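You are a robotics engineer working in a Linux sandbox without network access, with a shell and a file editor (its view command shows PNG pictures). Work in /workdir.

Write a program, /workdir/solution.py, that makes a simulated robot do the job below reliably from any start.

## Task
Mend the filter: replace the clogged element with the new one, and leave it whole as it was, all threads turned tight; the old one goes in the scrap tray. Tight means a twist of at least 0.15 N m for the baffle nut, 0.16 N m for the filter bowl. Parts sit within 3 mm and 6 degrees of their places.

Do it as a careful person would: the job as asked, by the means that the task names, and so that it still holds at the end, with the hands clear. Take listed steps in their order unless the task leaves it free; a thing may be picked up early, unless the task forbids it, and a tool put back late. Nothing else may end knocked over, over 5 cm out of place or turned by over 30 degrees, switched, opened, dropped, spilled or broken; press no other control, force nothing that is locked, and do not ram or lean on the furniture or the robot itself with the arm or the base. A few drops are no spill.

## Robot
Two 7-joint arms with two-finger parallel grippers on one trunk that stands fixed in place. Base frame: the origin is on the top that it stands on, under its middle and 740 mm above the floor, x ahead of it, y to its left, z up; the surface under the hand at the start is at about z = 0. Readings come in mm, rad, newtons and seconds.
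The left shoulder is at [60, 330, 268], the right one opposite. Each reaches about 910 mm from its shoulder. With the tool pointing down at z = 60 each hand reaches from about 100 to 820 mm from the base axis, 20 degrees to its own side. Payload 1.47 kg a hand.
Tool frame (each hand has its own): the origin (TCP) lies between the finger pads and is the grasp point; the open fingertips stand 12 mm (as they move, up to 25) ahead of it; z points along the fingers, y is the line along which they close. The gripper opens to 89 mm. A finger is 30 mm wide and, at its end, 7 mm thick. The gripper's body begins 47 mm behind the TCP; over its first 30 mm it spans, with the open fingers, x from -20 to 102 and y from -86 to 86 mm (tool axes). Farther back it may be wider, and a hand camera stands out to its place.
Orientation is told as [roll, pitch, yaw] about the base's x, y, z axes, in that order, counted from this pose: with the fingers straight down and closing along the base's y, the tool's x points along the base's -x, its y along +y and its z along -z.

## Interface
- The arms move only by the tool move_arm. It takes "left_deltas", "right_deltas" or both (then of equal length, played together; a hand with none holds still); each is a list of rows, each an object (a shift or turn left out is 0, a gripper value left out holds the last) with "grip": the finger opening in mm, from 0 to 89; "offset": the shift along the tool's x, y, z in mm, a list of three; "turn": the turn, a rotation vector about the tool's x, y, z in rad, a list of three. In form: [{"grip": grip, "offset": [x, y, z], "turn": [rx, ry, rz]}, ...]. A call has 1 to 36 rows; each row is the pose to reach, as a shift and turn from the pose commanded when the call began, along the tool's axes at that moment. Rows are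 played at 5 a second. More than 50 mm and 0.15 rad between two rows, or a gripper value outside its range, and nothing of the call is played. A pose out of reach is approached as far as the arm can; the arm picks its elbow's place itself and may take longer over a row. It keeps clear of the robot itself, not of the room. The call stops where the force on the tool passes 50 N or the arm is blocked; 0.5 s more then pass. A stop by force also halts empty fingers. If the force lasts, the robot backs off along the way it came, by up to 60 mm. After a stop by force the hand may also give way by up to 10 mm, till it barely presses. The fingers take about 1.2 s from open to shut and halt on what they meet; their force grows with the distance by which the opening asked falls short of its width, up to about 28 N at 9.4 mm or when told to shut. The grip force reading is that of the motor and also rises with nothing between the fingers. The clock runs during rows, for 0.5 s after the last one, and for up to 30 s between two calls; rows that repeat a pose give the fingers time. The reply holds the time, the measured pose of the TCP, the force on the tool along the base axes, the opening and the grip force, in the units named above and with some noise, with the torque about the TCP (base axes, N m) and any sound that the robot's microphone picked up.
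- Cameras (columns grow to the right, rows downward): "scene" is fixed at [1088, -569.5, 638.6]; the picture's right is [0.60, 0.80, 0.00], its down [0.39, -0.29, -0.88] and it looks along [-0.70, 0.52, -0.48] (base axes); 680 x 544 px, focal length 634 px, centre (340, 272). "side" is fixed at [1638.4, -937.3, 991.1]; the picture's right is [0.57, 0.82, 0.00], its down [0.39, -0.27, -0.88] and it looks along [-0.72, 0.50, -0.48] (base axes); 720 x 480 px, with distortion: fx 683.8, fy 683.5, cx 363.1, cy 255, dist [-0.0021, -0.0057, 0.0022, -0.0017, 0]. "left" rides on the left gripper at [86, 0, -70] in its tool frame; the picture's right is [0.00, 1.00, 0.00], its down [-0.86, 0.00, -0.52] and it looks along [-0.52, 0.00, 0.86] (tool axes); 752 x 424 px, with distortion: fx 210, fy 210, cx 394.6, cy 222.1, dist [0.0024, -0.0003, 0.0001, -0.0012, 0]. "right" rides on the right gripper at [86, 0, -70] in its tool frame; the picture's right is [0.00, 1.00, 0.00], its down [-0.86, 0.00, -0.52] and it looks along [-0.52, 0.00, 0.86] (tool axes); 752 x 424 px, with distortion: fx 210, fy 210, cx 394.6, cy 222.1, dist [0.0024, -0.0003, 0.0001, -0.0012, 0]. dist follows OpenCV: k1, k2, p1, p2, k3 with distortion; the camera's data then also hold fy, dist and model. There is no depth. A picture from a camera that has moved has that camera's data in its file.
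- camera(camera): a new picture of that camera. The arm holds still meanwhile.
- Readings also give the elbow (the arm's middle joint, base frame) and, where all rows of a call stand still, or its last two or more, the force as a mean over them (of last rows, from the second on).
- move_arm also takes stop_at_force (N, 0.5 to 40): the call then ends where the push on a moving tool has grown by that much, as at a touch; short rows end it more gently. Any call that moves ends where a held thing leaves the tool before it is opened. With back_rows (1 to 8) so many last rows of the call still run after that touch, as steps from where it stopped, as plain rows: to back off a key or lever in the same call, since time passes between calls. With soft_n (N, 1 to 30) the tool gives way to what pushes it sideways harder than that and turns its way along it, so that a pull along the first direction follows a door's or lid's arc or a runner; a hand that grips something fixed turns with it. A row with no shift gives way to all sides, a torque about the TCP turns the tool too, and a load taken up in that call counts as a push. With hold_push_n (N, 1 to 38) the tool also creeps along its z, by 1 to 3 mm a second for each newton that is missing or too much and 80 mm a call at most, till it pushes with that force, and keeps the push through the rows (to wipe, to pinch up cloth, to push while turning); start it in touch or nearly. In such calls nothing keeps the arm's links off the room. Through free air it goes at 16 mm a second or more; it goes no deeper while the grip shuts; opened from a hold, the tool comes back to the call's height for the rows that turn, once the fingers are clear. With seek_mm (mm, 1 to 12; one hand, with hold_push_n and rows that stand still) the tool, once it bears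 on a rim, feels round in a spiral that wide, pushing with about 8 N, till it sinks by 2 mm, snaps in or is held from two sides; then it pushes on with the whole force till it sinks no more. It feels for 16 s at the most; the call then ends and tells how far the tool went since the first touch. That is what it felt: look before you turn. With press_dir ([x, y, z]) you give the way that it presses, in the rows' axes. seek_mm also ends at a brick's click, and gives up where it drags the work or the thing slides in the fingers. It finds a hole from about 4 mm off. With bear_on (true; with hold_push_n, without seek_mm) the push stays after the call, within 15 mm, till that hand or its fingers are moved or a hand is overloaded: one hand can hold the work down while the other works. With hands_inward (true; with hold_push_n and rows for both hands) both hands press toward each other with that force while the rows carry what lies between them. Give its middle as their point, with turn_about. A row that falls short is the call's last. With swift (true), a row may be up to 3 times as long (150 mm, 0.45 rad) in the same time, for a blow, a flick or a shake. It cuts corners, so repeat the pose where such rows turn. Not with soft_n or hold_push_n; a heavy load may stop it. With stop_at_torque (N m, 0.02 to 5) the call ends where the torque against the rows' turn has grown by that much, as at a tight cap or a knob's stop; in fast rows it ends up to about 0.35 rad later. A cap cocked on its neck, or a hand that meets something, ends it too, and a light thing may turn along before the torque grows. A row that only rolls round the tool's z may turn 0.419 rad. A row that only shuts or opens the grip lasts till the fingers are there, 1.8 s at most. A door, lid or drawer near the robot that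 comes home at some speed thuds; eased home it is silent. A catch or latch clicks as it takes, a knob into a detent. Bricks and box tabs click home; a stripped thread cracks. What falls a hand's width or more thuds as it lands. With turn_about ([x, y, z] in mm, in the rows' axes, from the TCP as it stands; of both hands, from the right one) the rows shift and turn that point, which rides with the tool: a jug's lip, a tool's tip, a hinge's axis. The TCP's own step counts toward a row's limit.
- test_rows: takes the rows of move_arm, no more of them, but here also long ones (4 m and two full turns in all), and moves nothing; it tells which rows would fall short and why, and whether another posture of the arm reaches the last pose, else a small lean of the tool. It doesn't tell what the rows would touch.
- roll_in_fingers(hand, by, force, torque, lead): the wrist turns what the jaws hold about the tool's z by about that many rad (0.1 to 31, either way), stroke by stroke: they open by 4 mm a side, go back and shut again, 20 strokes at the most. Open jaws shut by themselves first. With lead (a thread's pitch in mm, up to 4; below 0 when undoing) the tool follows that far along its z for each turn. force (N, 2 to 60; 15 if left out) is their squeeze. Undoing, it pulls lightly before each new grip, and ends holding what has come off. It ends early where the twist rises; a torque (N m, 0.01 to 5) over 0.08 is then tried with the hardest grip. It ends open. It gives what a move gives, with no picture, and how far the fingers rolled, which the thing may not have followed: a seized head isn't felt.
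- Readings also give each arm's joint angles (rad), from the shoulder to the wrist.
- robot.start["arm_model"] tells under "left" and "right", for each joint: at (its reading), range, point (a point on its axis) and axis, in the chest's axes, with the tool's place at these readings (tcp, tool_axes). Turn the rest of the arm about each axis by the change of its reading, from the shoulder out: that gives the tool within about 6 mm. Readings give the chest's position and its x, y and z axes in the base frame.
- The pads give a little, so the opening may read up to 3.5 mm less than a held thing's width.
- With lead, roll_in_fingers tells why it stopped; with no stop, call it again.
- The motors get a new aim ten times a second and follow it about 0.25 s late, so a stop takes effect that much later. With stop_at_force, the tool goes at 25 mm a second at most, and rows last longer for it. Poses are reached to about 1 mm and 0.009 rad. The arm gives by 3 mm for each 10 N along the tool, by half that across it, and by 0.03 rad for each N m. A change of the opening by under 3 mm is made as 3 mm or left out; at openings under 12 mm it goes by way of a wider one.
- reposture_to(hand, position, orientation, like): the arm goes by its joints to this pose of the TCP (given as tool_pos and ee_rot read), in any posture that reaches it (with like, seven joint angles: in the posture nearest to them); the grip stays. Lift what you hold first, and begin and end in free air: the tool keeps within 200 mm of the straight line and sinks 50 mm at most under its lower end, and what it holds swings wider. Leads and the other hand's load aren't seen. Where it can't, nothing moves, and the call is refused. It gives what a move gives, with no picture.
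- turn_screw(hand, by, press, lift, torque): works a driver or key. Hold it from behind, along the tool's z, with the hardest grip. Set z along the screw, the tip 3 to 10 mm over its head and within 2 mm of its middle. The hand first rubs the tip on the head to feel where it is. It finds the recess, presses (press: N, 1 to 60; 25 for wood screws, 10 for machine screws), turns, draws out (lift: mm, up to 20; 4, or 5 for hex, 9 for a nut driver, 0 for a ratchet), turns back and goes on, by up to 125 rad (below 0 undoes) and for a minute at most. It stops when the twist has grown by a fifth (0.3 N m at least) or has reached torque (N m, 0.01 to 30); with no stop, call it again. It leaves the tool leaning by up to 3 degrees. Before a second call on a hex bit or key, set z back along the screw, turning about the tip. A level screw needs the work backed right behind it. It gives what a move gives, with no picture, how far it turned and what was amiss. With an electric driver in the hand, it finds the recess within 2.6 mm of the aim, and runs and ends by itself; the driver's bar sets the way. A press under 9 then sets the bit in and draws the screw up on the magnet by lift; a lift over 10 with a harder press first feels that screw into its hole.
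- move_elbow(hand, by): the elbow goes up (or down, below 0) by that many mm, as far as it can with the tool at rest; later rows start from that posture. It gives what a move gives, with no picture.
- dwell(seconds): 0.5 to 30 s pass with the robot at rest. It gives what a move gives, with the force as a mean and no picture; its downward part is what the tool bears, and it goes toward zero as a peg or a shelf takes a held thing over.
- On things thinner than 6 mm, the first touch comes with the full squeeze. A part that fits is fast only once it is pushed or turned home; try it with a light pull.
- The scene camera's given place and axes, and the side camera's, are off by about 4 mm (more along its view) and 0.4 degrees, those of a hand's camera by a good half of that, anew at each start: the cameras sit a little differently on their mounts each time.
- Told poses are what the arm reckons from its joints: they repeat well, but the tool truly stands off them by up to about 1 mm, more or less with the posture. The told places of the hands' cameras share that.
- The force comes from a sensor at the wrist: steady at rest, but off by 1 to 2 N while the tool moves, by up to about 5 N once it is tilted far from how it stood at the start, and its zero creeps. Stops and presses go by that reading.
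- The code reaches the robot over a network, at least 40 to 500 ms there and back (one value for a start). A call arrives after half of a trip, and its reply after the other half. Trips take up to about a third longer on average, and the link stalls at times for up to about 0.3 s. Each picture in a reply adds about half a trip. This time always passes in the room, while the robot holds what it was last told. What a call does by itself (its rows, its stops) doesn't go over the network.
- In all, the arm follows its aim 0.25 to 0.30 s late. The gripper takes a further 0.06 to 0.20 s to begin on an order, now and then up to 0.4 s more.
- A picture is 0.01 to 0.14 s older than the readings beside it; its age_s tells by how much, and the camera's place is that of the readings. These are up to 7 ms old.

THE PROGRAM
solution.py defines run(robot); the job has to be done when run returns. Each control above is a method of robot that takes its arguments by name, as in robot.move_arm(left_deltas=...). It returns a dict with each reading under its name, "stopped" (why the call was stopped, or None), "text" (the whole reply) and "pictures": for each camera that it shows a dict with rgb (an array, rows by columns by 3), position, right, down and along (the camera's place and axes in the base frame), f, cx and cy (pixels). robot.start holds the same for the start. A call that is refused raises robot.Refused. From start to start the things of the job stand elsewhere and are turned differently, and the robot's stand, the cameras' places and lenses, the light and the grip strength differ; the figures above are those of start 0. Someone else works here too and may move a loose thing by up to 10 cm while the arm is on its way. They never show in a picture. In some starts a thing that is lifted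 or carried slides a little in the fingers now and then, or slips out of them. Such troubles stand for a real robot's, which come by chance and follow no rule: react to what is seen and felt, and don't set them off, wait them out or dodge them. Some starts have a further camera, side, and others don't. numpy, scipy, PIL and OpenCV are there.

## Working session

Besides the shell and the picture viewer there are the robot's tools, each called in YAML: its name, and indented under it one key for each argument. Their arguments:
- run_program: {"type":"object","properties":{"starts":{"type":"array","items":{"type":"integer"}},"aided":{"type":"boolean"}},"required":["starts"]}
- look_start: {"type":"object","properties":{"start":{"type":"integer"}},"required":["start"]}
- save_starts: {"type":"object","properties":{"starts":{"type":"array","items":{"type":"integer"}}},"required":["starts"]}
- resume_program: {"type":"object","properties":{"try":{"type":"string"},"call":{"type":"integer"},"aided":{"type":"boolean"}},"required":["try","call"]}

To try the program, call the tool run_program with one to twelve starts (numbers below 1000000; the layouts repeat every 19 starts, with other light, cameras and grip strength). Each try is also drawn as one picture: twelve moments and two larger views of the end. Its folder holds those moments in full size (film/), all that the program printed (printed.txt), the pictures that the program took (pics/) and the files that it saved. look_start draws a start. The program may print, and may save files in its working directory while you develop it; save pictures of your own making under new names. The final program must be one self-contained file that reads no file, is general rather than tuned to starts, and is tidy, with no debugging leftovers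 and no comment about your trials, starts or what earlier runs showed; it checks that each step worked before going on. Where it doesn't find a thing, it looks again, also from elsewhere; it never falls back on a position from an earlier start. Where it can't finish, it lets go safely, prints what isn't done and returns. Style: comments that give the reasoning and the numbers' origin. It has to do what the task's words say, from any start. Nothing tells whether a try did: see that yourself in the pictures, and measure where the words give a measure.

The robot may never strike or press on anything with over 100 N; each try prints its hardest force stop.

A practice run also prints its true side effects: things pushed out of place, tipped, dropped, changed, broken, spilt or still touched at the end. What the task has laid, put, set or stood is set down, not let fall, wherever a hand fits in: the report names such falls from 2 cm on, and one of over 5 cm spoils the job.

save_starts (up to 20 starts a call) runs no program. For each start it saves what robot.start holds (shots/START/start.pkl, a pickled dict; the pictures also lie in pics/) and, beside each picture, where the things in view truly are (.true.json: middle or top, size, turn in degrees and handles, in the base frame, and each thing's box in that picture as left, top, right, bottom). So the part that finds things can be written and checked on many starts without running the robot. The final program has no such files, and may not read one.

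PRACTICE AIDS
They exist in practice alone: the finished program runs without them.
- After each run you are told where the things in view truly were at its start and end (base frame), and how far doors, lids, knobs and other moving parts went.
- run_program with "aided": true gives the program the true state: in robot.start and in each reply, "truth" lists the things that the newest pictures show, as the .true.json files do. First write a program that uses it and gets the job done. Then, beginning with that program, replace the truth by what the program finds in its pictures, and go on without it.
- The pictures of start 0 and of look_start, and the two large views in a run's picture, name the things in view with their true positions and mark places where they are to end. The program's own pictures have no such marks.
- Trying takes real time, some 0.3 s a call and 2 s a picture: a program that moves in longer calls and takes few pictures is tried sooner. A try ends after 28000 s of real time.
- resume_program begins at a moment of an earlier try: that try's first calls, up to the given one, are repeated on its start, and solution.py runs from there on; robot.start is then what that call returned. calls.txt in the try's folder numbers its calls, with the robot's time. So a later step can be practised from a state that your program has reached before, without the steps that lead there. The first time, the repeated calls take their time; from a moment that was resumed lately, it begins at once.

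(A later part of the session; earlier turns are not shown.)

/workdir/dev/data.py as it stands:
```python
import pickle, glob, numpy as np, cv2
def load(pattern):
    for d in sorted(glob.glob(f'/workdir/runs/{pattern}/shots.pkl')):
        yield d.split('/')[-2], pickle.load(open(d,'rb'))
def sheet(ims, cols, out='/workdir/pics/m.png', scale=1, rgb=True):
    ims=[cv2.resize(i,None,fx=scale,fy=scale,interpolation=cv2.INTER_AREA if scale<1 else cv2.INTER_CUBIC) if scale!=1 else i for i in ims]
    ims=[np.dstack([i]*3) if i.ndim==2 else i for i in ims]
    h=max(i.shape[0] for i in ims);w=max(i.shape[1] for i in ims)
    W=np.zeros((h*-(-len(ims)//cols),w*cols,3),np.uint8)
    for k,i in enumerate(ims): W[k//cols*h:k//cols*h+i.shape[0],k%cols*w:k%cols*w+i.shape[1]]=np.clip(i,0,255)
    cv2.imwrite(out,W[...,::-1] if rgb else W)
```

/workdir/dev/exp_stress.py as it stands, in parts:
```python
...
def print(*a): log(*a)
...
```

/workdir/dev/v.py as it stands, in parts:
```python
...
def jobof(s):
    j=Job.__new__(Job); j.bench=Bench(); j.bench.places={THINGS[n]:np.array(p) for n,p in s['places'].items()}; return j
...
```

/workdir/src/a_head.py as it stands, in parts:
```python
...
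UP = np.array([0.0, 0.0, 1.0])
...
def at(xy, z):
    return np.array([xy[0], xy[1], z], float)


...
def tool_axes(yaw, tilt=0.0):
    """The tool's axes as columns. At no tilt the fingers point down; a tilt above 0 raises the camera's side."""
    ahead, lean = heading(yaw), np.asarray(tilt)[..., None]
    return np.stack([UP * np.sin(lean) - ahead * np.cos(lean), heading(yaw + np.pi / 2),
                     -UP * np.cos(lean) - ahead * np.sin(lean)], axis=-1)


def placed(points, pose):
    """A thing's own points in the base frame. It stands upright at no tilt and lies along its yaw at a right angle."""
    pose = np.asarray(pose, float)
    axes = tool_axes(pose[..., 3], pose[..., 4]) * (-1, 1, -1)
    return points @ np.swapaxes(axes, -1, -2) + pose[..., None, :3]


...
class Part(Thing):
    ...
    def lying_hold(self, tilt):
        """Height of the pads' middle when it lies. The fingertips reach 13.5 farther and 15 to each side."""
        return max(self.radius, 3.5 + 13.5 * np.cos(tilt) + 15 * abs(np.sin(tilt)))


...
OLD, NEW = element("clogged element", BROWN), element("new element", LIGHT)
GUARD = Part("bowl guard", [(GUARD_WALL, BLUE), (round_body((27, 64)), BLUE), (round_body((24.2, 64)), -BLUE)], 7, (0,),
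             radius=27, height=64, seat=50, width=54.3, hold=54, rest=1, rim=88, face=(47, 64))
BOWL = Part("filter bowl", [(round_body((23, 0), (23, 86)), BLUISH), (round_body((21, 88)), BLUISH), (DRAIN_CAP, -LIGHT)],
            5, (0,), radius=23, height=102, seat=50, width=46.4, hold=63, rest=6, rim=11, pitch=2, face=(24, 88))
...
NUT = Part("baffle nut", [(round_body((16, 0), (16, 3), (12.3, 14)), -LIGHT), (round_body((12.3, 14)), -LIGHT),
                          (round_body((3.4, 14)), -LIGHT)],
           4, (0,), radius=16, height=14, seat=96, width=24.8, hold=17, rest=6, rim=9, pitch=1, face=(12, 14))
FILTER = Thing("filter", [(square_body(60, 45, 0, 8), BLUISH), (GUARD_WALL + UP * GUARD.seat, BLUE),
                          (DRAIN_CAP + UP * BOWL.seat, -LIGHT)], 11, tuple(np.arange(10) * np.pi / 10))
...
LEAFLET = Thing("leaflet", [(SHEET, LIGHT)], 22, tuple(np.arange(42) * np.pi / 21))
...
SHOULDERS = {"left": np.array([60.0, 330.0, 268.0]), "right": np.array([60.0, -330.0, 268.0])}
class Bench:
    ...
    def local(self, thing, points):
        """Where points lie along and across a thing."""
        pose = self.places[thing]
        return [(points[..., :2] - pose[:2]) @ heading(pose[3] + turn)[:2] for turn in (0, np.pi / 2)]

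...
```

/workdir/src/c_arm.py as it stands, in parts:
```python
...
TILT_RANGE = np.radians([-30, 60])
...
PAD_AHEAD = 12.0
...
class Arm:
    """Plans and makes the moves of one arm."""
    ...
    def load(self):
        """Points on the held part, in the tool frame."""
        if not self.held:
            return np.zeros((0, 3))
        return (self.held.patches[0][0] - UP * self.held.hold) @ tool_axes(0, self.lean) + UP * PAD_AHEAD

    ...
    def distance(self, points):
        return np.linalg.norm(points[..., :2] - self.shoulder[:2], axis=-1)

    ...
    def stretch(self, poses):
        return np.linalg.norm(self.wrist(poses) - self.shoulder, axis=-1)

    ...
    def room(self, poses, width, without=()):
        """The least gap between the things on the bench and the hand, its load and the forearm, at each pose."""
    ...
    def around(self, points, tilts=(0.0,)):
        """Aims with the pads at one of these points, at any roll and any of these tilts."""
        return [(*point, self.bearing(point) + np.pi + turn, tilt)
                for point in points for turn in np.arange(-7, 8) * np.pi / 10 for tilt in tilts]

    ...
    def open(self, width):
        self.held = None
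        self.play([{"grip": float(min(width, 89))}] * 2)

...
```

```bash
cd /workdir && cat src/d_view.py src/e_eyes.py && cat dev/shim.py dev/drops.py dev/exp_stress.py && ls runs | tail -20
```

```text
# ---------------------------------------------------------------------------------------------------------------------
# Seeing
# ---------------------------------------------------------------------------------------------------------------------

def sample(image, pixels):
    """An image's values at any array of pixel places, and 0 outside it. (remap limits the length of a row.)"""
    count = pixels[..., 0].size
    flat = np.zeros((-(-count // 1000) * 1000, 2), np.float32)
    flat[:count] = pixels.reshape(-1, 2)
    values = cv2.remap(image, flat.reshape(-1, 1000, 2), None, cv2.INTER_LINEAR)
    return values.reshape(-1, *image.shape[2:])[:count].reshape(pixels.shape[:-1] + image.shape[2:])


class View:
    """A hand camera's picture, in log colours relative to the grey bench so that light and colour cast drop out."""

    def __init__(self, picture, arm):
        self.position = np.array(picture["position"], float)
        self.axes = np.array([picture[name] for name in ("right", "down", "along")])
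        self.focal = np.array([picture["f"], picture.get("fy", picture["f"])])
        self.centre = np.array([picture["cx"], picture["cy"]])
        self.dist = picture.get("dist", np.zeros(5))
        self.mount = arm.mount
        rgb = np.asarray(picture["rgb"], np.float32) + 1
        self.clear = np.pad(np.ones(np.subtract(rgb.shape[:2], 4), np.float32), 2)    # 0 where nothing can be seen
        self.hide_hand(arm)
        # Most of what lies ahead between the shoulders is bare bench.
        pixels = self.project(grid((440, 0), 320, 12)[:, :3])
        bench = sample(rgb, pixels)[sample(self.clear, pixels) > 0.99]
        if len(bench) < 100:
            bench = rgb[self.clear > 0][::50]
        grey = np.median(bench / bench[:, 1:2], axis=0) * np.median(bench[:, 1])
        # The 0.15 keeps the grain of black things small.
        self.colour = cv2.GaussianBlur(np.log(rgb / grey + 0.15).astype(np.float32), (0, 0), 0.8)
        # The change over three pixels, which is about the width of a blurred edge.
        self.slopes = [cv2.Sobel(self.colour, -1, *order, scale=3 / 8) for order in ((1, 0), (0, 1))]

    def project(self, points, mount_change=0.0):
        mount = self.mount + mount_change
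        axes = Rotation.from_rotvec(mount[3:]).as_matrix() @ self.axes
        local = (points - self.position - mount[:3] @ self.axes) @ axes.T
        x, y = np.moveaxis(local[..., :2] / np.maximum(local[..., 2:], 1), -1, 0).clip(-3, 3)
        k1, k2, p1, p2, k3 = self.dist
        r2 = x * x + y * y
        gain = 1 + r2 * (k1 + r2 * (k2 + r2 * k3))
        return self.centre + self.focal * np.stack([x * gain + 2 * p1 * x * y + p2 * (r2 + 2 * x * x),
                                                    y * gain + 2 * p2 * x * y + p1 * (r2 + 2 * y * y)], axis=-1)

    def hide(self, points):
        """Leaves the convex body with these points out of all matching."""
        points = points[(points - self.position) @ self.axes[2] > 1]
        if len(points) > 2:
            cv2.fillConvexPoly(self.clear, cv2.convexHull(self.project(points).round().astype(np.int32)), 0)

    def without(self, bodies):
        view = copy(self)
        view.clear = self.clear.copy()
        for points in bodies:
            view.hide(points)
        return view

    def hide_hand(self, arm):
        half, tip = arm.width / 2, tip_reach(arm.width)
        # A finger's sections from tip to root, as (inner y, outer y, z), and then the palm.
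        cuts = [(half, half + 8, tip + 1), (half, half + 14, tip - 22), (half, half + 27, tip - 42),
                (min(half, 25), half + 45, -50)]
        blocks = [[(x, side * y, z) for x in (-17, 17) for inner, outer, z in pair for y in (inner - 1, outer + 1)]
                  for side in (-1, 1) for pair in zip(cuts, cuts[1:])]
        blocks.append([(x, y, z) for x in (-20, 31) for y in (-60, 60) for z in (-47, -65)])
        for block in blocks:
            self.hide(arm.pos + np.array(block) @ arm.axes.T)

    def shows_bench(self, points):
        """Whether each point is in sight and as grey as the bench; floor and walls are 0.3 or more off grey."""
        pixels = self.project(points)
        return (sample(self.clear, pixels) > 0.99) & (np.ptp(sample(self.colour, pixels), axis=-1) < 0.15)


def grid(centre, reach, step, z=0.0, yaws=(0,), tilt=0.0):
    """Poses on a square grid."""
    x, y = (np.arange(middle - reach, middle + reach + 1, step) for middle in centre[:2])
    return np.stack(np.meshgrid(x, y, z, yaws, tilt), axis=-1).reshape(-1, 5).astype(float)


def squash(values):
    """Limits values to 1 either way, so that many faint edges outweigh one glaring one."""
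    return values / np.sqrt(1 + values * values)


def strength(change):
    """How strong a change of colour is. Hue counts more than brightness, which shadows change too."""
    return squash(np.linalg.norm(change @ np.array([[1, 1, 1], [-3, 0, 3], [-2, 4, -2]]).T / 0.9, axis=-1))


def rough_scores(thing, views, poses):
    """For each pose, how well the colours a step inside and outside of the thing's patches differ as they should."""
    total, seen = np.zeros((2, len(poses)))
    patches = thing.shown(poses[0, 4])
    for points, colour in patches:
        points = points[::max(len(points) // 12, 1)]
        spokes = points - points.mean(axis=0)
        step = 1.1 * thing.step * unit(spokes)
        inner = placed(points - np.where(abs(step) < abs(spokes), step, spokes), poses)
        outer = placed(points + step, poses)
        for view in views:
            image = np.dstack([view.colour @ colour, view.clear]).astype(np.float32)
            inside, outside = sample(image, view.project(inner)), sample(image, view.project(outer))
            clear = inside[..., 1] * outside[..., 1]
            total += np.mean(clear * squash(inside[..., 0] - outside[..., 0]), axis=1)
            seen += np.mean(clear, axis=1)
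    # A guess that is mostly hidden must not win on the few points that show.
    return total / np.maximum(seen + 0.1 * len(patches), len(patches))


OUTLINE_POINTS = 48


def outline(view, patch, pose):
    """Evenly spaced points of a patch on its outline in a picture, with the inward direction at each."""
    pixels = view.project(placed(patch, pose)).astype(np.float32)
    hull = cv2.convexHull(pixels, returnPoints=False)[:, 0]
    hull = np.r_[hull, hull[0]]
    sides = np.diff(pixels[hull], axis=0)
    gone = np.r_[0, np.cumsum(np.linalg.norm(sides, axis=1) + 1e-3)]
    marks = np.interp((np.arange(OUTLINE_POINTS) + 0.5) / OUTLINE_POINTS * gone[-1], gone, np.arange(len(hull)))
    side, share = marks.astype(int), marks[:, None] % 1
    points = patch[hull[side]] * (1 - share) + patch[hull[side + 1]] * share
    return points, unit(sides[side] @ [[0, 1], [-1, 0]] + 1e-6)


def edge_matcher(patches, view, values, steps):
    """A function that tells, for trial changes of the values, how sharp and how rightly coloured the outline is.

    The values are the thing's pose and a change of the camera's mount; a change is counted in these steps. The outline
    is drawn once and taken to move in proportion, so that hundreds of trials cost little.
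    """
    points, inward = (np.vstack(x) for x in zip(*[outline(view, patch, values) for patch, _ in patches]))
    colours = np.repeat([colour for _, colour in patches], OUTLINE_POINTS, axis=0)
    pixels = np.array([view.project(placed(points, v), v[5:]) for v in (values, *(values + steps / 100))])
    clear = sample(view.clear, pixels[0]) > 0.99
    pixels, inward, colours = pixels[:, clear], inward[clear], colours[clear]

    def match(changes):
        there = pixels[0] + np.tensordot(changes, 100 * (pixels[1:] - pixels[0]), 1)
        x, y = (sample(slope, there) for slope in view.slopes)
        across, along = x * inward[:, :1] + y * inward[:, 1:], x * inward[:, 1:] - y * inward[:, :1]
        return strength(across) - strength(along), squash(np.einsum("tpc,pc->tp", across, colours))

    return match if clear.any() else None


def fit(thing, views, guess, spread, passes=2):
    """Fits a thing's outline to the edges in the views, near a guess that may be off by about its spread.

    Trials are drawn round the best so far and narrowed to their best tenth. Five spreads free the pose, and six more
    the camera's mount. Gives the values and a score: about 0.4 to 0.8 on the thing, under 0.35 on others.
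    """
    guess, spread = (np.pad(np.array(x, float), (0, 11 - len(x))) for x in (guess, spread))
    patches, steps = thing.shown(guess[4]), np.diag(spread)[spread > 0]
    best, scatter = np.zeros(len(steps)), np.eye(len(steps))
    random = np.random.default_rng(0)
    for _ in range(passes):
        anchor = best
        matchers = [m for m in (edge_matcher(patches, view, guess + anchor @ steps, steps) for view in views) if m]
        if not matchers:
            return guess, 0.0
        scatter = scatter + 0.02 * np.eye(len(steps))
        for _ in range(7):
            trials = random.multivariate_normal(best, scatter, 400)
            sharp, coloured = (np.hstack(x) for x in zip(*[match(trials - anchor) for match in matchers]))
            # An edge of the wrong colour still draws the outline, since what lies behind a thing isn't always bench.
            merit = np.mean(sharp + np.maximum(coloured, 0), axis=1) - 0.004 * np.sum(trials ** 2, axis=1)
            chosen = np.argsort(-merit)[:40]
            best, scatter = trials[chosen].mean(axis=0), 0.8 * np.cov(trials[chosen].T) + 0.2 * scatter
    # A lying thing has fewer outlines, which match more easily.
    evidence = (sharp + coloured)[chosen[0]] / 2 * (0.75 if guess[4] else 1)
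    return guess + best @ steps, evidence.sum() / max(len(evidence), 0.83 * OUTLINE_POINTS * len(patches))


def best_of(fits):
    return max(fits, key=lambda result: result[1])


def search(thing, views, guesses, turn):
    """Fits the most promising of many guesses, which are a turn apart in yaw; gives the best pose and its score."""
    if not len(guesses):
        return None, 0.0
    scores = np.hstack([rough_scores(thing, views, some) for some in np.array_split(guesses, len(guesses) // 8000 + 1)])
    found = []
    for _ in range(8):
        guess = guesses[np.argmax(scores)]
        values, score = fit(thing, views, guess, 0.6 * np.array([thing.step, thing.step, 0, turn, 0]))
        found.append((values[:5], score))
        near = np.linalg.norm(guesses[:, :2] - guess[:2], axis=1) < 2.5 * thing.step
        scores[near & (abs(wrap(guesses[:, 3] - guess[3])) <= 1.5 * turn)] = -1
    return best_of(found)


# ======== practice shim ========
import pickle, time, builtins, traceback, functools
_run = run
_LOG = open('log.txt', 'w')
def log(*a): builtins.print(*a, file=_LOG, flush=True)
def print(*a): builtins.print(*a); log(*a)
SHOTS = []; JOB = []
def _fmt(x):
    if isinstance(x, Thing): return x.name
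    if isinstance(x, Arm): return x.side
    if isinstance(x, (np.ndarray, float)): return str(np.round(x, 2).tolist())
    if isinstance(x, tuple) and len(x) < 3: return '(' + ','.join(map(_fmt, x)) + ')'
    return str(x)[:60] if isinstance(x, (str, int, bool, np.bool_, type(None))) else '_'
def _trace(cls, name, before=False):
    f = getattr(cls, name)
    def g(self, *a, **k):
        if before: log('>>', name, *map(_fmt, a))
        t = time.process_time(); r = f(self, *a, **k)
        if not before: log('--', name, *map(_fmt, a), '->', _fmt(r if name != 'plan' or r is None else r[1]), f'cpu {time.process_time() - t:.1f}')
        return r
    setattr(cls, name, g)
for n in ('turn_over', 'snap_home', 'set_aside', 'scrap', 'mount', 'pick', 'drag', 'take_off', 'unscrew', 'put_down', 'survey', 'locate', 'back_off'): _trace(Job, n, True)
for n in ('in_hand', 'height_of', 'roll', 'review'): _trace(Job, n)
for n in ('plan', 'touch', 'go_to'): _trace(Arm, n)
_fit, _search = fit, search
_depth = [0]
def fit(thing, views, guess, spread, passes=2):
    r = _fit(thing, views, guess, spread, passes)
    if not _depth[0]: log('   fit', thing.name, _fmt(r[0][:len(spread)]), 'd', _fmt(r[0][:3] - np.array(guess)[:3]), f's={r[1]:.2f}')
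    return r
def search(thing, views, guesses, turn):
    _depth[0] = 1; r = _search(thing, views, guesses, turn); _depth[0] = 0
    log('   search', thing.name, len(guesses), _fmt(r[0]), f's={r[1]:.2f}'); return r
_look = Job.look
def look(self, arm):
    ask = self.link.ask
    def spy(c, **k):
        r = ask(c, **k)
        import sys
        SHOTS.append(dict(tag=sys._getframe(3).f_code.co_name, pic=r['pictures'][arm.side], cam=arm.side, side=arm.side, pos=arm.pos, axes=arm.axes, width=arm.width, mount=arm.mount, held=arm.held and arm.held.name, truth={t['name']: t for t in r.get('truth', [])}, places={t.name: p for t, p in self.bench.places.items()}))
        log('   shot', len(SHOTS) - 1); return r
    self.link.ask = spy
    try: return _look(self, arm)
    finally: del self.link.ask
Job.look = look
_move = Link.move
def move(self, control, **k):
    r = _move(self, control, **k)
    for a in JOB[0].arms:
        if a.side + '_deltas' in k or k.get('hand') == a.side:
            extra = [l[:150] for l in r['text'].split('\n') if not l.startswith(('stops so far', 'left_', 'right_', 'chest', 'time_s', 'left joints', 'right joints'))]
            p = a.pose
            log(f"  {r['time_s']} {a.side[0]} {control[:4]} {np.round(p[:3], 1).tolist()} roll={p[3] - a.bearing(p):.2f} t={p[4]:.2f} w={a.width} F={r[a.side + '_force']} J={np.round(a.read('joint angles')[[0, 2, 4]], 1).tolist()}", extra or '')
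    return r
Link.move = move
_lower_on = Job.lower_on
def lower_on(self, arm, part, pose, gripped):
    _lower_on(self, arm, part, pose, gripped)
    log('   SLIDE', part.name, _fmt(self.in_hand(arm, gripped + 3 * UP, (0.3, 0.3, 5)) - gripped), 'high', _fmt(arm.pos[2] - pose[2] - part.rest))
Job.lower_on = lower_on
_trace(Arm, 'unwind', True)
_init = Job.__init__
def init(self, robot): JOB.append(self); _init(self, robot)
Job.__init__ = init
def run(robot):
    try:
        _run(robot)
        if 'after' in globals(): after(JOB[0], robot)
    except Exception:
        print(traceback.format_exc()[-900:])
    finally:
        log('CPU', time.process_time()); pickle.dump(SHOTS, open('shots.pkl', 'wb'))


# forced drops in mid-carry
_travel = Arm.travel
DROPS = {}
def travel(self, way, width):
    if 'rng' not in DROPS:
        DROPS['rng'] = rng = np.random.default_rng(int(self.link.robot.start['left_tool_pos'][0] * 10 + self.link.robot.start['right_tool_pos'][2] * 1000))
        DROPS['todo'] = [DROP_PARTS[i] for i in rng.permutation(len(DROP_PARTS))[:DROP_COUNT]]
    rng = DROPS['rng']
    if self.held and self.held in DROPS['todo'] and (self.held in (OLD, NEW) or self.held not in DROPS and rng.random() < .5 or self.held in DROPS):
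        part = self.held
        DROPS['todo'].remove(part)
        poses = self.spaced(way, 30, 0.13, ease=True)
        k = int(len(poses) * rng.uniform(0.15, 0.7))
        rows = self.rows_to(poses[:k + 4][:30])
        rows[min(k, len(rows) - 2)]['grip'] = part.width + 10
        rows += [dict(rows[-1], grip=part.width + 10)] * 2 + [dict(rows[-1], grip=0)] * 3
        try: self.play(rows)
        finally:
            self.link.robot.dwell(seconds=2)
            t = [t for t in self.link.robot.camera(camera='scene').get('truth', []) if t['name'] == part.name]
            print('DROPPED', part.name, 'from', np.round(poses[min(k + 1, len(poses) - 1)][:3]), 'to', t and (t[0]['centre'], t[0]['tilt']))
    if self.held: DROPS[self.held] = 1
    return _travel(self, way, width)
Arm.travel = travel
DROP_PARTS, DROP_COUNT = [GUARD, BOWL, OLD, NEW], 1


# repeated forced drops toward obstacles
def print(*a): log(*a)
def _run(robot):
    job = Job(robot); bench = job.bench
    rng = np.random.default_rng(int(robot.start['left_tool_pos'][0] * 10 + robot.start['right_tool_pos'][2] * 1000) + SEED)
    job.insist(job.get_bearings)
    parts = list(PARTS)
    for p in (GUARD, BOWL, NUT, OLD):
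        if p in parts: job.insist(job.set_aside, p)
    def truth(part):
        for cam in ('scene', job.workers[0].side):
            t = [t for t in robot.camera(camera=cam).get('truth', []) if t['name'] == part.name]
            if t: return np.array(t[0]['centre'], float), t[0]['tilt']
        return None, None
    res = []
    for k in range(ROUNDS):
        if not parts: break
        part = parts[k % len(parts)]
        try:
            def take():
                job.pick_straight(job.workers[0], part); job.lift(job.workers[0])
            job.insist(take)
        except Setback as e:
            res.append(f'{part.name[-5:]} FAILpick'); parts.remove(part); continue
        arm = job.workers[0]
        spots = grid(bench.places[FILTER], 260, 10)[:, :3]
        gap = bench.clearance(spots) - part.radius
        spots = spots[(gap > GAP[0]) & (gap < GAP[1]) & (arm.distance(spots) > 230) & (arm.distance(spots) < 650) & (spots[:, 0] > 120) & (bench.off_tray(spots) > 0) & bench.on_top(spots)]
        for _ in range(60):
            p = spots[rng.integers(len(spots))]
            ways = heading(np.arange(16) * np.pi / 8); w = ways[np.argmin(bench.clearance(p + 15 * ways))]
            start = np.array([*(p - 40 * w)[:2], HEIGHT + part.hold + 12, 0, 0]); start[3] = arm.bearing(start) + np.pi
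            if arm.room(np.array([start + (*(d * w), 0, 0) for d in (0, 30, 60)]), part.width).min() < 10: continue
            way = arm.route(start, part.width)
            if way is not None and arm.can_follow(way): break
        try:
            arm.travel(way, part.width)
            rows = arm.rows_to([start + (*(d * w), 0, 0) for d in (15, 30, 45, 60, 60, 60)]); rows[0]['grip'] = part.width + 10
            arm.play(rows + [dict(rows[-1], grip=0)] * 4)
        except Setback: pass
        robot.dwell(seconds=3)
        c, tilt = truth(part)
        tag = f"{part.name[-5:]} " + (f"t{tilt} z{c[2]:.0f} gap{bench.clearance(at(c, 0)[None])[0] - part.radius:.0f}" if c is not None else '?')
        log('DROPPED', tag, c); t0 = job.link.reading['time_s']; n0 = dict(COUNT)
        try:
            job.back_off(False); job.insist(job.set_aside, part)
            c, tilt = truth(part); ok = f'ok t{tilt}'
        except Setback as e:
            ok = 'FAIL ' + str(e)[-18:]; parts.remove(part)
            with suppress(Setback): job.back_off(False)
        res.append(f"{tag} {ok} " + ' '.join(f'{n}{COUNT[n] - n0[n]}' for n in COUNT if COUNT[n] > n0[n])); log('RESULT', res[-1])
    builtins.print('; '.join(res))
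    job.insist(job.withdraw)
COUNT = dict(drag=0, back_off=0, survey=0)
def _count(name):
    f = getattr(Job, name)
    def g(self, *a, **k): COUNT[name] += 1; return f(self, *a, **k)
    setattr(Job, name, g)
for n in COUNT: _count(n)
PARTS, ROUNDS, SEED, GAP, HEIGHT = [GUARD, NEW], 6, 0, (25, 60), 100
032_start135
032_start136
033_start115
033_start132
033_start137
033_start138
033_start139
033_start140
033_start141
033_start142
033_start143
033_start144
033_start145
033_start146
034_start0
034_start1
034_start13
034_start2
034_start3
034_start6
```

```bash
cd /workdir && grep -h RESULT runs/034_start{1,6,13}/log.txt; grep -n -v -E "^  [0-9]" runs/034_start6/log.txt | grep -v "shot" | awk '/DROPPED/{c++} c>=1' | tail -90 | cut -c1-170
```

```text
RESULT guard t90 z27 gap81 ok tNone back_off1
RESULT ement ? ok tNone back_off1
RESULT guard t90 z27 gap91 ok t0 back_off1
RESULT ement t90 z13 gap-1 ok t90 drag6 back_off8
RESULT guard t90 z27 gap34 ok t0 back_off1
RESULT guard t90 z27 gap147 ok t0 back_off1
RESULT ement t0 z17 gap52 ok t0 back_off1
RESULT guard t90 z27 gap-2 ok t90 drag2 back_off1
RESULT ement t180 z17 gap58 ok tNone back_off1
RESULT ement t0 z17 gap98 ok t0 back_off1
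RESULT guard t90 z27 gap101 ok t180 back_off1
RESULT ement t0 z17 gap42 ok t0 back_off1
RESULT guard t90 z27 gap-14 ok t90 drag3 back_off2 survey1
RESULT ement t90 z13 gap22 ok t90 drag1 back_off1
RESULT guard t90 z27 gap53 ok t0 back_off1
RESULT ement t90 z13 gap44 ok t90 back_off1
1466:   fit bowl guard [443.42, -168.65, 27.0, 3.53, 1.57] d [-0.23, 0.57, 0.0] s=0.51
1467:   fit new element [354.45, -49.94, 0.0, 0.0, 0.0] d [-0.13, 0.32, 0.0] s=0.74
1468:-- review right bowl guard -> False cpu 0.2
1471:   fit bowl guard [443.32, -168.98, 27.0, 3.52, 1.57] d [-0.11, -0.33, 0.0] s=0.51
1476:>> put_down right _
1477:-- plan _ 120 66.3 -> [393.59, -189.51, 39.0, 3.54, 0.0] cpu 0.0
1480:   fit new element [354.53, -50.05, 0.0, 0.0, 0.0] d [0.08, -0.12, 0.0] s=0.74
1481:-- review right None -> False cpu 0.1
1484:-- touch [393.59, -189.51, 39.0, 3.54, 0.0] 39.0 -> 0.6 cpu 0.0
1488:   fit bowl guard [444.47, -167.97, 27.0, 3.54, 1.57] d [0.58, 0.74, 0.0] s=0.51
1489:   fit new element [354.55, -50.04, 0.0, 0.0, 0.0] d [0.01, 0.02, 0.0] s=0.74
1490:-- review right bowl guard -> False cpu 0.2
1491:>> locate bowl guard
1492:>> pick right bowl guard _
1493:-- plan _ 120 78.3 -> None cpu 0.0
1494:>> set_aside bowl guard
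1495:>> locate bowl guard
1496:>> pick right bowl guard _
1497:-- plan _ 120 78.3 -> None cpu 0.0
1498:>> pick right bowl guard _
1499:-- plan _ 120 78.3 -> [394.73, -188.98, 39.0, 3.54, 0.0] cpu 0.0
1502:   fit bowl guard [444.63, -168.39, 27.0, 3.53, 1.57] d [0.16, -0.42, 0.0] s=0.51
1503:   fit new element [354.59, -50.2, 0.0, 0.0, 0.0] d [0.04, -0.17, 0.0] s=0.73
1504:-- review right bowl guard -> False cpu 0.1
1507:   fit bowl guard [444.32, -168.24, 27.0, 3.54, 1.57] d [-0.31, 0.15, 0.0] s=0.51
1512:>> put_down right _
1513:-- plan _ 120 66.3 -> [393.59, -189.51, 39.0, 3.54, 0.0] cpu 0.0
1516:   fit new element [354.35, -50.17, 0.0, 0.0, 0.0] d [-0.24, 0.03, 0.0] s=0.74
1517:-- review right None -> False cpu 0.1
1520:-- touch [393.59, -189.51, 39.0, 3.54, 0.0] 39.0 -> -0.2 cpu 0.0
1524:   fit bowl guard [443.87, -168.71, 27.0, 3.53, 1.57] d [-0.5, -0.47, 0.0] s=0.51
1525:   fit new element [354.34, -50.4, 0.0, 0.0, 0.0] d [-0.01, -0.23, 0.0] s=0.74
1526:-- review right bowl guard -> False cpu 0.1
1527:>> locate bowl guard
1528:>> pick right bowl guard _
1529:-- plan _ 120 78.3 -> None cpu 0.0
1530:>> set_aside bowl guard
1531:>> locate bowl guard
1532:>> pick right bowl guard _
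1533:-- plan _ 120 78.3 -> None cpu 0.0
1534:>> pick right bowl guard _
1535:-- plan _ 120 78.3 -> [393.86, -189.09, 39.0, 3.53, 0.0] cpu 0.0
1538:   fit bowl guard [443.87, -168.11, 27.0, 3.54, 1.57] d [0.0, 0.6, 0.0] s=0.51
1539:   fit new element [354.27, -50.17, 0.0, 0.0, 0.0] d [-0.07, 0.24, 0.0] s=0.74
1540:-- review right bowl guard -> False cpu 0.1
1543:   fit bowl guard [443.65, -168.07, 27.0, 3.54, 1.57] d [-0.22, 0.04, 0.0] s=0.51
1548:>> put_down right _
1549:-- plan _ 120 66.3 -> [393.59, -189.51, 39.0, 3.54, 0.0] cpu 0.0
1552:   fit new element [354.74, -50.25, 0.0, 0.0, 0.0] d [0.47, -0.08, 0.0] s=0.74
1553:-- review right None -> False cpu 0.1
1556:-- touch [393.59, -189.51, 39.0, 3.54, 0.0] 39.0 -> 0.2 cpu 0.0
1560:   fit bowl guard [443.58, -168.19, 27.0, 3.55, 1.57] d [-0.29, 0.58, 0.0] s=0.51
1561:   fit new element [354.33, -50.22, 0.0, 0.0, 0.0] d [-0.41, 0.03, 0.0] s=0.74
1562:-- review right bowl guard -> False cpu 0.2
1563:Setback: the bowl guard can't be gripped from above.
1564:>> locate new element
1565:>> pick right new element _
1566:-- plan _ 120 49.6 -> [354.33, -50.22, 35.0, 3.9, 0.0] cpu 0.0
1569:   fit new element [353.76, -49.37, 0.0, 0.0, 0.0] d [-0.57, 0.85, 0.0] s=0.76
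1570:   fit bowl guard [443.4, -168.09, 27.0, 3.54, 1.57] d [-0.18, 0.09, 0.0] s=0.49
1571:   search bowl guard 771 [408.7, -146.7, 0.0, 0.0, 0.0] s=0.16
1572:-- review right new element -> False cpu 0.7
1575:   fit new element [353.74, -49.13, 0.0, 0.0, 0.0] d [-0.02, 0.24, 0.0] s=0.73
1582:DROPPED ement t0 z17 gap98 [350. -39.  17.]
1583:>> back_off False
1586:>> set_aside new element
1587:>> locate new element
1589:-- go_to [433.94, 1.04, 238.5] 260 3.14 -> True cpu 0.0
1591:   search new element 6210 [350.81, -38.02, 0.0, 0.0, 0.0] s=0.67
1592:   search new element 28752 [352.46, -58.39, 13.0, 2.17, 1.57] s=0.32
1593:>> pick right new element _
1594:-- plan _ 120 49.6 -> [350.81, -38.02, 35.0, 3.93, 0.0] cpu 0.0
1597:   fit new element [350.49, -39.13, 0.0, 0.0, 0.0] d [-0.32, -1.11, 0.0] s=0.77
1598:   fit bowl guard [443.45, -168.03, 27.0, 3.53, 1.57] d [0.05, 0.07, 0.0] s=0.47
1599:   search bowl guard 785 [406.41, -143.49, 0.0, 0.0, 0.0] s=0.15
1600:-- review right new element -> False cpu 0.6
1603:   fit new element [350.34, -39.08, 0.0, 0.0, 0.0] d [-0.15, 0.04, 0.0] s=0.75
1608:>> put_down right _
1609:-- plan _ 120 37.6 -> [353.59, -49.51, 35.0, 3.9, 0.0] cpu 0.0
1612:   fit bowl guard [443.15, -167.97, 27.0, 3.54, 1.57] d [-0.3, 0.05, 0.0] s=0.48
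1613:   search bowl guard 814 [407.48, -146.2, 0.0, 0.0, 0.0] s=0.16
1614:-- review right None -> False cpu 0.6
1617:-- touch [353.59, -49.51, 35.0, 3.9, 0.0] 35.0 -> 0.2 cpu 0.0
1621:   fit new element [353.26, -49.0, 0.0, 0.0, 0.0] d [-0.07, 0.1, 0.0] s=0.77
1622:   fit bowl guard [443.29, -168.01, 27.0, 3.54, 1.57] d [0.14, -0.04, 0.0] s=0.49
1623:   search bowl guard 771 [408.13, -146.04, 0.0, 0.0, 0.0] s=0.16
1624:-- review right new element -> False cpu 0.8
1625:RESULT ement t0 z17 gap98 ok t0 back_off1
1627:-- go_to [408.29, -295.47, 540.0] 540.0 3.14 -> True cpu 0.0
1628:CPU 47.690203704
```

```bash
cd /workdir && cat dev/v.py | head -40; ls runs/034_start6; tail -400 runs/034_start6/calls.txt | cut -c1-60 | awk '{print $2,$3,$4}' | sed 's/[0-9.]\+//g' | uniq -c | head -40; grep -n "search\|fit filter" runs/034_start6/log.txt | head -8 | cut -c1-150
```

```text
import sys, os
sys.path.insert(0,'/workdir/dev')
from data import *
import glob as _g
from types import SimpleNamespace as NS
exec('\n'.join(open(f).read() for f in sorted(_g.glob('/workdir/src/[a-f]_*.py'))))
np.set_printoptions(precision=1, suppress=True, linewidth=200)
THINGS={k.name:k for k in (GUARD,BOWL,NUT,OLD,NEW,TRAY,FILTER,LEAFLET)}
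def armof(s): return NS(pos=s['pos'],axes=s['axes'],width=s['width'],mount=s['mount'])
def view(s):
    v=View(s['pic'],armof(s))
    if 'leaflet' in s['places']: v.hide(placed(SHEET,s['places']['leaflet']))
    return v
def jobof(s):
    j=Job.__new__(Job); j.bench=Bench(); j.bench.places={THINGS[n]:np.array(p) for n,p in s['places'].items()}; return j
def foot(s, kind):
    t=s['truth'][kind.name]; return np.array(t['centre'],float)-UP*kind.height/2
def crop(s, p, half, size=240, v=None):
    v=v or view(s); c=v.project(np.array(p,float))
    k=size/2/(half*v.focal[0]/max((p-v.position)@v.axes[2],20))
    M=np.array([[k,0,size/2-k*c[0]],[0,k,size/2-k*c[1]]])
    img=(np.exp(v.colour)-0.15).clip(0,3)**0.8*130
    return cv2.warpAffine(img.astype(np.float32),M,(size,size),flags=cv2.INTER_CUBIC).clip(0,255).astype(np.uint8).copy(), M
def draw(s, thing, pose, half, size=300, v=None):
    v=v or view(s); pose=np.pad(np.array(pose,float),(0,11-len(pose)))
    c=placed(np.vstack([p for p,_ in thing.patches]),pose); c=(c.max(0)+c.min(0))/2
    im,M=crop(s,c,half,size,v=v)
    for p,_ in thing.patches:
        b,n=outline(v,p,pose); px=v.project(placed(b,pose),pose[5:]); ok=sample(v.clear,px)>.99
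        for q,o in zip(px@M[:,:2].T+M[:,2],ok):
            cv2.circle(im,tuple(q.round().astype(int)),1,(255,255,0) if o else (255,0,0),-1)
    return im
calls.txt
film
film.png
log.txt
pics
printed.txt
shots.pkl
solution.py
      1  s camera
      2  s test_rows
      1  s move_arm
      1  s camera
      1  s move_arm
      1  s camera
      4  s move_arm
      1  s test_rows
      1  s move_arm
      1  s camera
      4  s move_arm
      1  s camera
      2  s test_rows
      1  s move_arm
      1  s camera
      1  s move_arm
      1  s camera
      4  s move_arm
      1  s test_rows
      1  s move_arm
      1  s camera
      4  s move_arm
      1  s camera
      2  s test_rows
      1  s move_arm
      1  s camera
      1  s move_arm
      1  s camera
      4  s move_arm
      1  s test_rows
      1  s move_arm
      1  s camera
      4  s move_arm
      1  s camera
      2  s move_arm
      1  s test_rows
      1  s move_arm
      1  s test_rows
      1  s move_arm
      1  s reposture_to
8:   search leaflet 96768 [496.54, -99.07, 0.0, 4.88, 0.0] s=0.86
9:   search filter 90250 [195.86, -150.02, 0.0, 1.59, 0.0] s=0.55
10:   search scrap tray 90828 [195.07, 143.66, 0.0, 1.17, 0.0] s=0.77
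11:   search new element 58938 [130.52, -90.9, 0.0, 0.0, 0.0] s=0.66
24:   fit filter [195.53, -150.52, 0.0, -0.05] d [-0.32, -0.51, 0.0] s=0.34
25:   fit filter [195.49, -150.7, 0.0, 0.33] d [-0.37, -0.69, 0.0] s=0.37
26:   fit filter [195.49, -150.65, 0.0, 0.6] d [-0.37, -0.63, 0.0] s=0.35
27:   fit filter [195.53, -150.76, 0.0, 0.87] d [-0.32, -0.74, 0.0] s=0.37
```

```bash
cd /workdir && for s in 1 13; do echo == $s; grep -n -E "DROPPED|Setback|>> drag|>> pick|-- plan|>> put_down|RESULT" runs/034_start$s/log.txt | awk -v s=$s '/DROPPED/{c++} (s==1 && c==4)||(s==13&&c==2)' | cut -c1-120 | head -75; done
```

```text
== 1
267:DROPPED ement t90 z13 gap-1 [132.  68.  13.]
278:>> pick right new element _
279:-- plan _ 120 49.6 -> None cpu 0.0
280:>> pick right new element _
281:-- plan _ 120 49.6 -> None cpu 0.0
282:>> pick left new element _
285:-- plan _ 120 49.6 -> None cpu 0.0
286:>> pick left new element _
287:-- plan _ 120 49.6 -> None cpu 0.0
288:>> drag right new element
289:-- plan _ 120 0 -> [154.4, 67.35, 44.15, 6.28, 0.63] cpu 0.0
297:Setback: the new element isn't where it was.
308:>> pick right new element _
309:-- plan _ 120 49.6 -> None cpu 0.0
310:>> pick right new element _
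311:-- plan _ 120 49.6 -> [128.23, 61.4, 29.0, 4.08, 0.0] cpu 0.0
324:Setback: the fingers didn't get down round the new element.
330:>> pick right new element _
331:-- plan _ 120 49.6 -> None cpu 0.0
332:>> pick right new element _
333:-- plan _ 120 49.6 -> [131.01, 65.86, 32.01, 4.07, -0.26] cpu 0.0
344:Setback: the new element has moved.
350:>> pick right new element _
351:-- plan _ 120 49.6 -> None cpu 0.0
352:>> pick right new element _
353:-- plan _ 120 49.6 -> None cpu 0.0
354:>> pick left new element _
362:-- plan _ 120 49.6 -> None cpu 0.0
363:>> pick left new element _
364:-- plan _ 120 49.6 -> [135.75, 73.2, 29.0, 4.05, 0.0] cpu 0.0
373:-- plan _ 120 49.6 -> [129.49, 61.32, 29.0, 4.09, 0.0] cpu 0.0
388:Setback: the fingers didn't get down round the new element.
394:>> pick right new element _
397:-- plan _ 120 49.6 -> None cpu 0.0
398:>> pick right new element _
399:-- plan _ 120 49.6 -> [129.79, 61.31, 29.0, 4.07, 0.0] cpu 0.0
412:Setback: the fingers didn't get down round the new element.
424:>> pick right new element _
425:-- plan _ 120 49.6 -> None cpu 0.0
426:>> pick right new element _
427:-- plan _ 120 49.6 -> None cpu 0.0
428:>> pick left new element _
431:-- plan _ 120 49.6 -> None cpu 0.0
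432:>> pick left new element _
433:-- plan _ 120 49.6 -> [129.36, 63.29, 29.0, 4.07, 0.0] cpu 0.0
448:Setback: the fingers didn't get down round the new element.
454:>> pick right new element _
457:-- plan _ 120 49.6 -> None cpu 0.0
458:>> pick right new element _
459:-- plan _ 120 49.6 -> None cpu 0.0
460:>> pick left new element _
461:-- plan _ 120 49.6 -> None cpu 0.0
462:>> pick left new element _
463:-- plan _ 120 49.6 -> None cpu 0.0
464:>> drag right new element
465:-- plan _ 120 0 -> [149.87, 66.03, 47.89, 3.14, -0.44] cpu 0.0
479:>> pick right new element _
480:-- plan _ 120 49.6 -> None cpu 0.0
481:>> pick right new element _
482:-- plan _ 120 49.6 -> None cpu 0.0
483:>> pick left new element _
486:-- plan _ 120 49.6 -> None cpu 0.0
487:>> pick left new element _
488:-- plan _ 120 49.6 -> None cpu 0.0
489:>> drag right new element
490:-- plan _ 120 0 -> [135.23, 68.62, 51.5, 3.14, 0.0] cpu 0.0
496:-- plan _ 120 0 -> [145.2, 68.62, 50.19, 3.14, -0.26] cpu 0.0
510:>> pick right new element _
511:-- plan _ 120 49.6 -> None cpu 0.0
512:>> pick right new element _
513:-- plan _ 120 49.6 -> None cpu 0.0
514:>> pick left new element _
517:-- plan _ 120 49.6 -> None cpu 0.0
518:>> pick left new element _
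519:-- plan _ 120 49.6 -> None cpu 0.0
== 13
140:DROPPED ement t0 z17 gap42 [ 264. -130.   17.]
151:>> pick right new element _
152:-- plan _ 120 49.6 -> [264.64, -128.83, 35.0, 4.23, 0.0] cpu 0.0
165:>> put_down right _
166:-- plan _ 120 37.6 -> [367.26, -416.61, 35.0, 2.87, 0.0] cpu 0.0
172:-- plan _ 120 37.6 -> [367.26, -416.61, 35.0, 2.87, 0.0] cpu 0.0
188:RESULT ement t0 z17 gap42 ok t0 back_off1
190:>> pick right bowl guard _
191:-- plan _ 120 78.3 -> [406.44, -237.16, 66.0, 3.4, 0.0] cpu 0.0
```

```bash
cd /workdir && cat > dev/t_lay.py <<'EOF'
from v import *
import pickle
for st, part in ((6, GUARD), (1, NEW), (13, NEW)):
    S = pickle.load(open(f'/workdir/runs/034_start{st}/shots.pkl','rb'))
    s = [x for x in S if x['places'].get(part.name) is not None and x['places'][part.name][4]][-1]
    j = jobof(s); b = j.bench; b.stack=[OLD,NUT,BOWL]; b.back = np.sign(b.local(FILTER, b.places[LEAFLET])[1])
    print(st, {t.name: p for t, p in b.places.items()})
    a = Arm.__new__(Arm); a.bench=b; a.side='right'; a.shoulder=SHOULDERS['right']; a.held=None; a.shunned=[]
    mid = placed(UP[None]*part.hold, b.places[part])[0]
    for tilt in TILT_RANGE:
        poses = np.array(a.around([at(mid, part.lying_hold(tilt))], [tilt]))
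        ax = tool_axes(poses[:,3], poses[:,4]); poses[:,:3] -= PAD_AHEAD*ax[...,2]
        cols = poses[:, None] + np.outer([0, 15, 30, 60, 120], [0, 0, 1, 0, 0])
        print(' tilt', round(np.degrees(tilt)), 'dist', a.distance(mid).round())
        print('   room', a.room(cols, part.width+24, (part,)).min(1).round())
        print('   stretch', a.stretch(cols).min(1).round())
EOF
cd dev && python3 t_lay.py
```

```text
6 {'leaflet': array([496.5, -99.1,   0. ,   4.9,   0. ]), 'filter': array([ 193.6, -149.5,    0. ,    1.6,    0. ]), 'scrap tray': array([193.4, 140.8,   0. ,   1.2,   0. ]), 'bowl guard': array([ 443.2, -168. ,   27. ,    3.5,    1.6]), 'new element': array([353.3, -49.1,   0. ,   0. ,   0. ])}
 tilt -30 dist 362.0
   room [65. 69. 59. 50. 28. 15. 12. 12. 20. 38. 42. 13. 12. 33. 29.]
   stretch [233. 273. 314. 351. 383. 407. 421. 426. 421. 407. 383. 351. 314. 273. 233.]
 tilt 60 dist 362.0
   room [ 17.  11. -10. -26. -28.  -3.  -4.  10.  27.  50.  61.  57.  43.  25. -10.]
   stretch [479. 426. 363. 294. 223. 159. 122. 115. 122. 159. 223. 294. 363. 426. 479.]
1 {'leaflet': array([408.2,  26.7,   0. ,   5.2,   0. ]), 'filter': array([207.1, -74.9,   0. ,   2.4,   0. ]), 'scrap tray': array([ 85.9, 150.2,   0. ,   2.6,   0. ]), 'bowl guard': array([ 409.3, -135.2,    0. ,    0. ,    0. ]), 'new element': array([ 449.8, -249.6,   13. ,    3.3,    1.6])}
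 tilt -30 dist 375.0
   room [ 62.  71.  76.  67.  60.  57.  42.  27.  19.  16.  18. -12. -21.   1.  18.]
   stretch [245. 285. 326. 363. 395. 419. 434. 439. 434. 419. 395. 363. 326. 285. 245.]
 tilt 60 dist 375.0
   room [-36. -16. -20. -29. -10.   8.  24.  24.  47.  58.  63.  72.  78.  69.  61.]
   stretch [491. 437. 374. 304. 233. 171. 134. 128. 134. 171. 233. 304. 374. 437. 491.]
13 {'leaflet': array([ 457.6, -149.9,    0. ,    5.7,    0. ]), 'filter': array([ 207.3, -216.6,    0. ,    2.4,    0. ]), 'scrap tray': array([103.1, 104.5,   0. ,   2. ,   0. ]), 'bowl guard': array([ 427.8, -295.7,    0. ,    0. ,    0. ]), 'new element': array([ 390. , -431.5,   13. ,    7. ,    1.6])}
 tilt -30 dist 358.0
   room [ 62.  69.  78.  74.  65.  60.  52.  34.  26.  17.  18.   5. -20. -14.  18.]
   stretch [230. 270. 310. 348. 379. 403. 417. 422. 417. 403. 379. 348. 310. 270. 230.]
 tilt 60 dist 358.0
   room [ -6. -12. -16. -18. -39. -20.   5.   7.  32.  60.  63.  70.  79.  75.  66.]
   stretch [476. 423. 360. 291. 220. 157. 120. 114. 120. 157. 220. 291. 360. 423. 476.]
```

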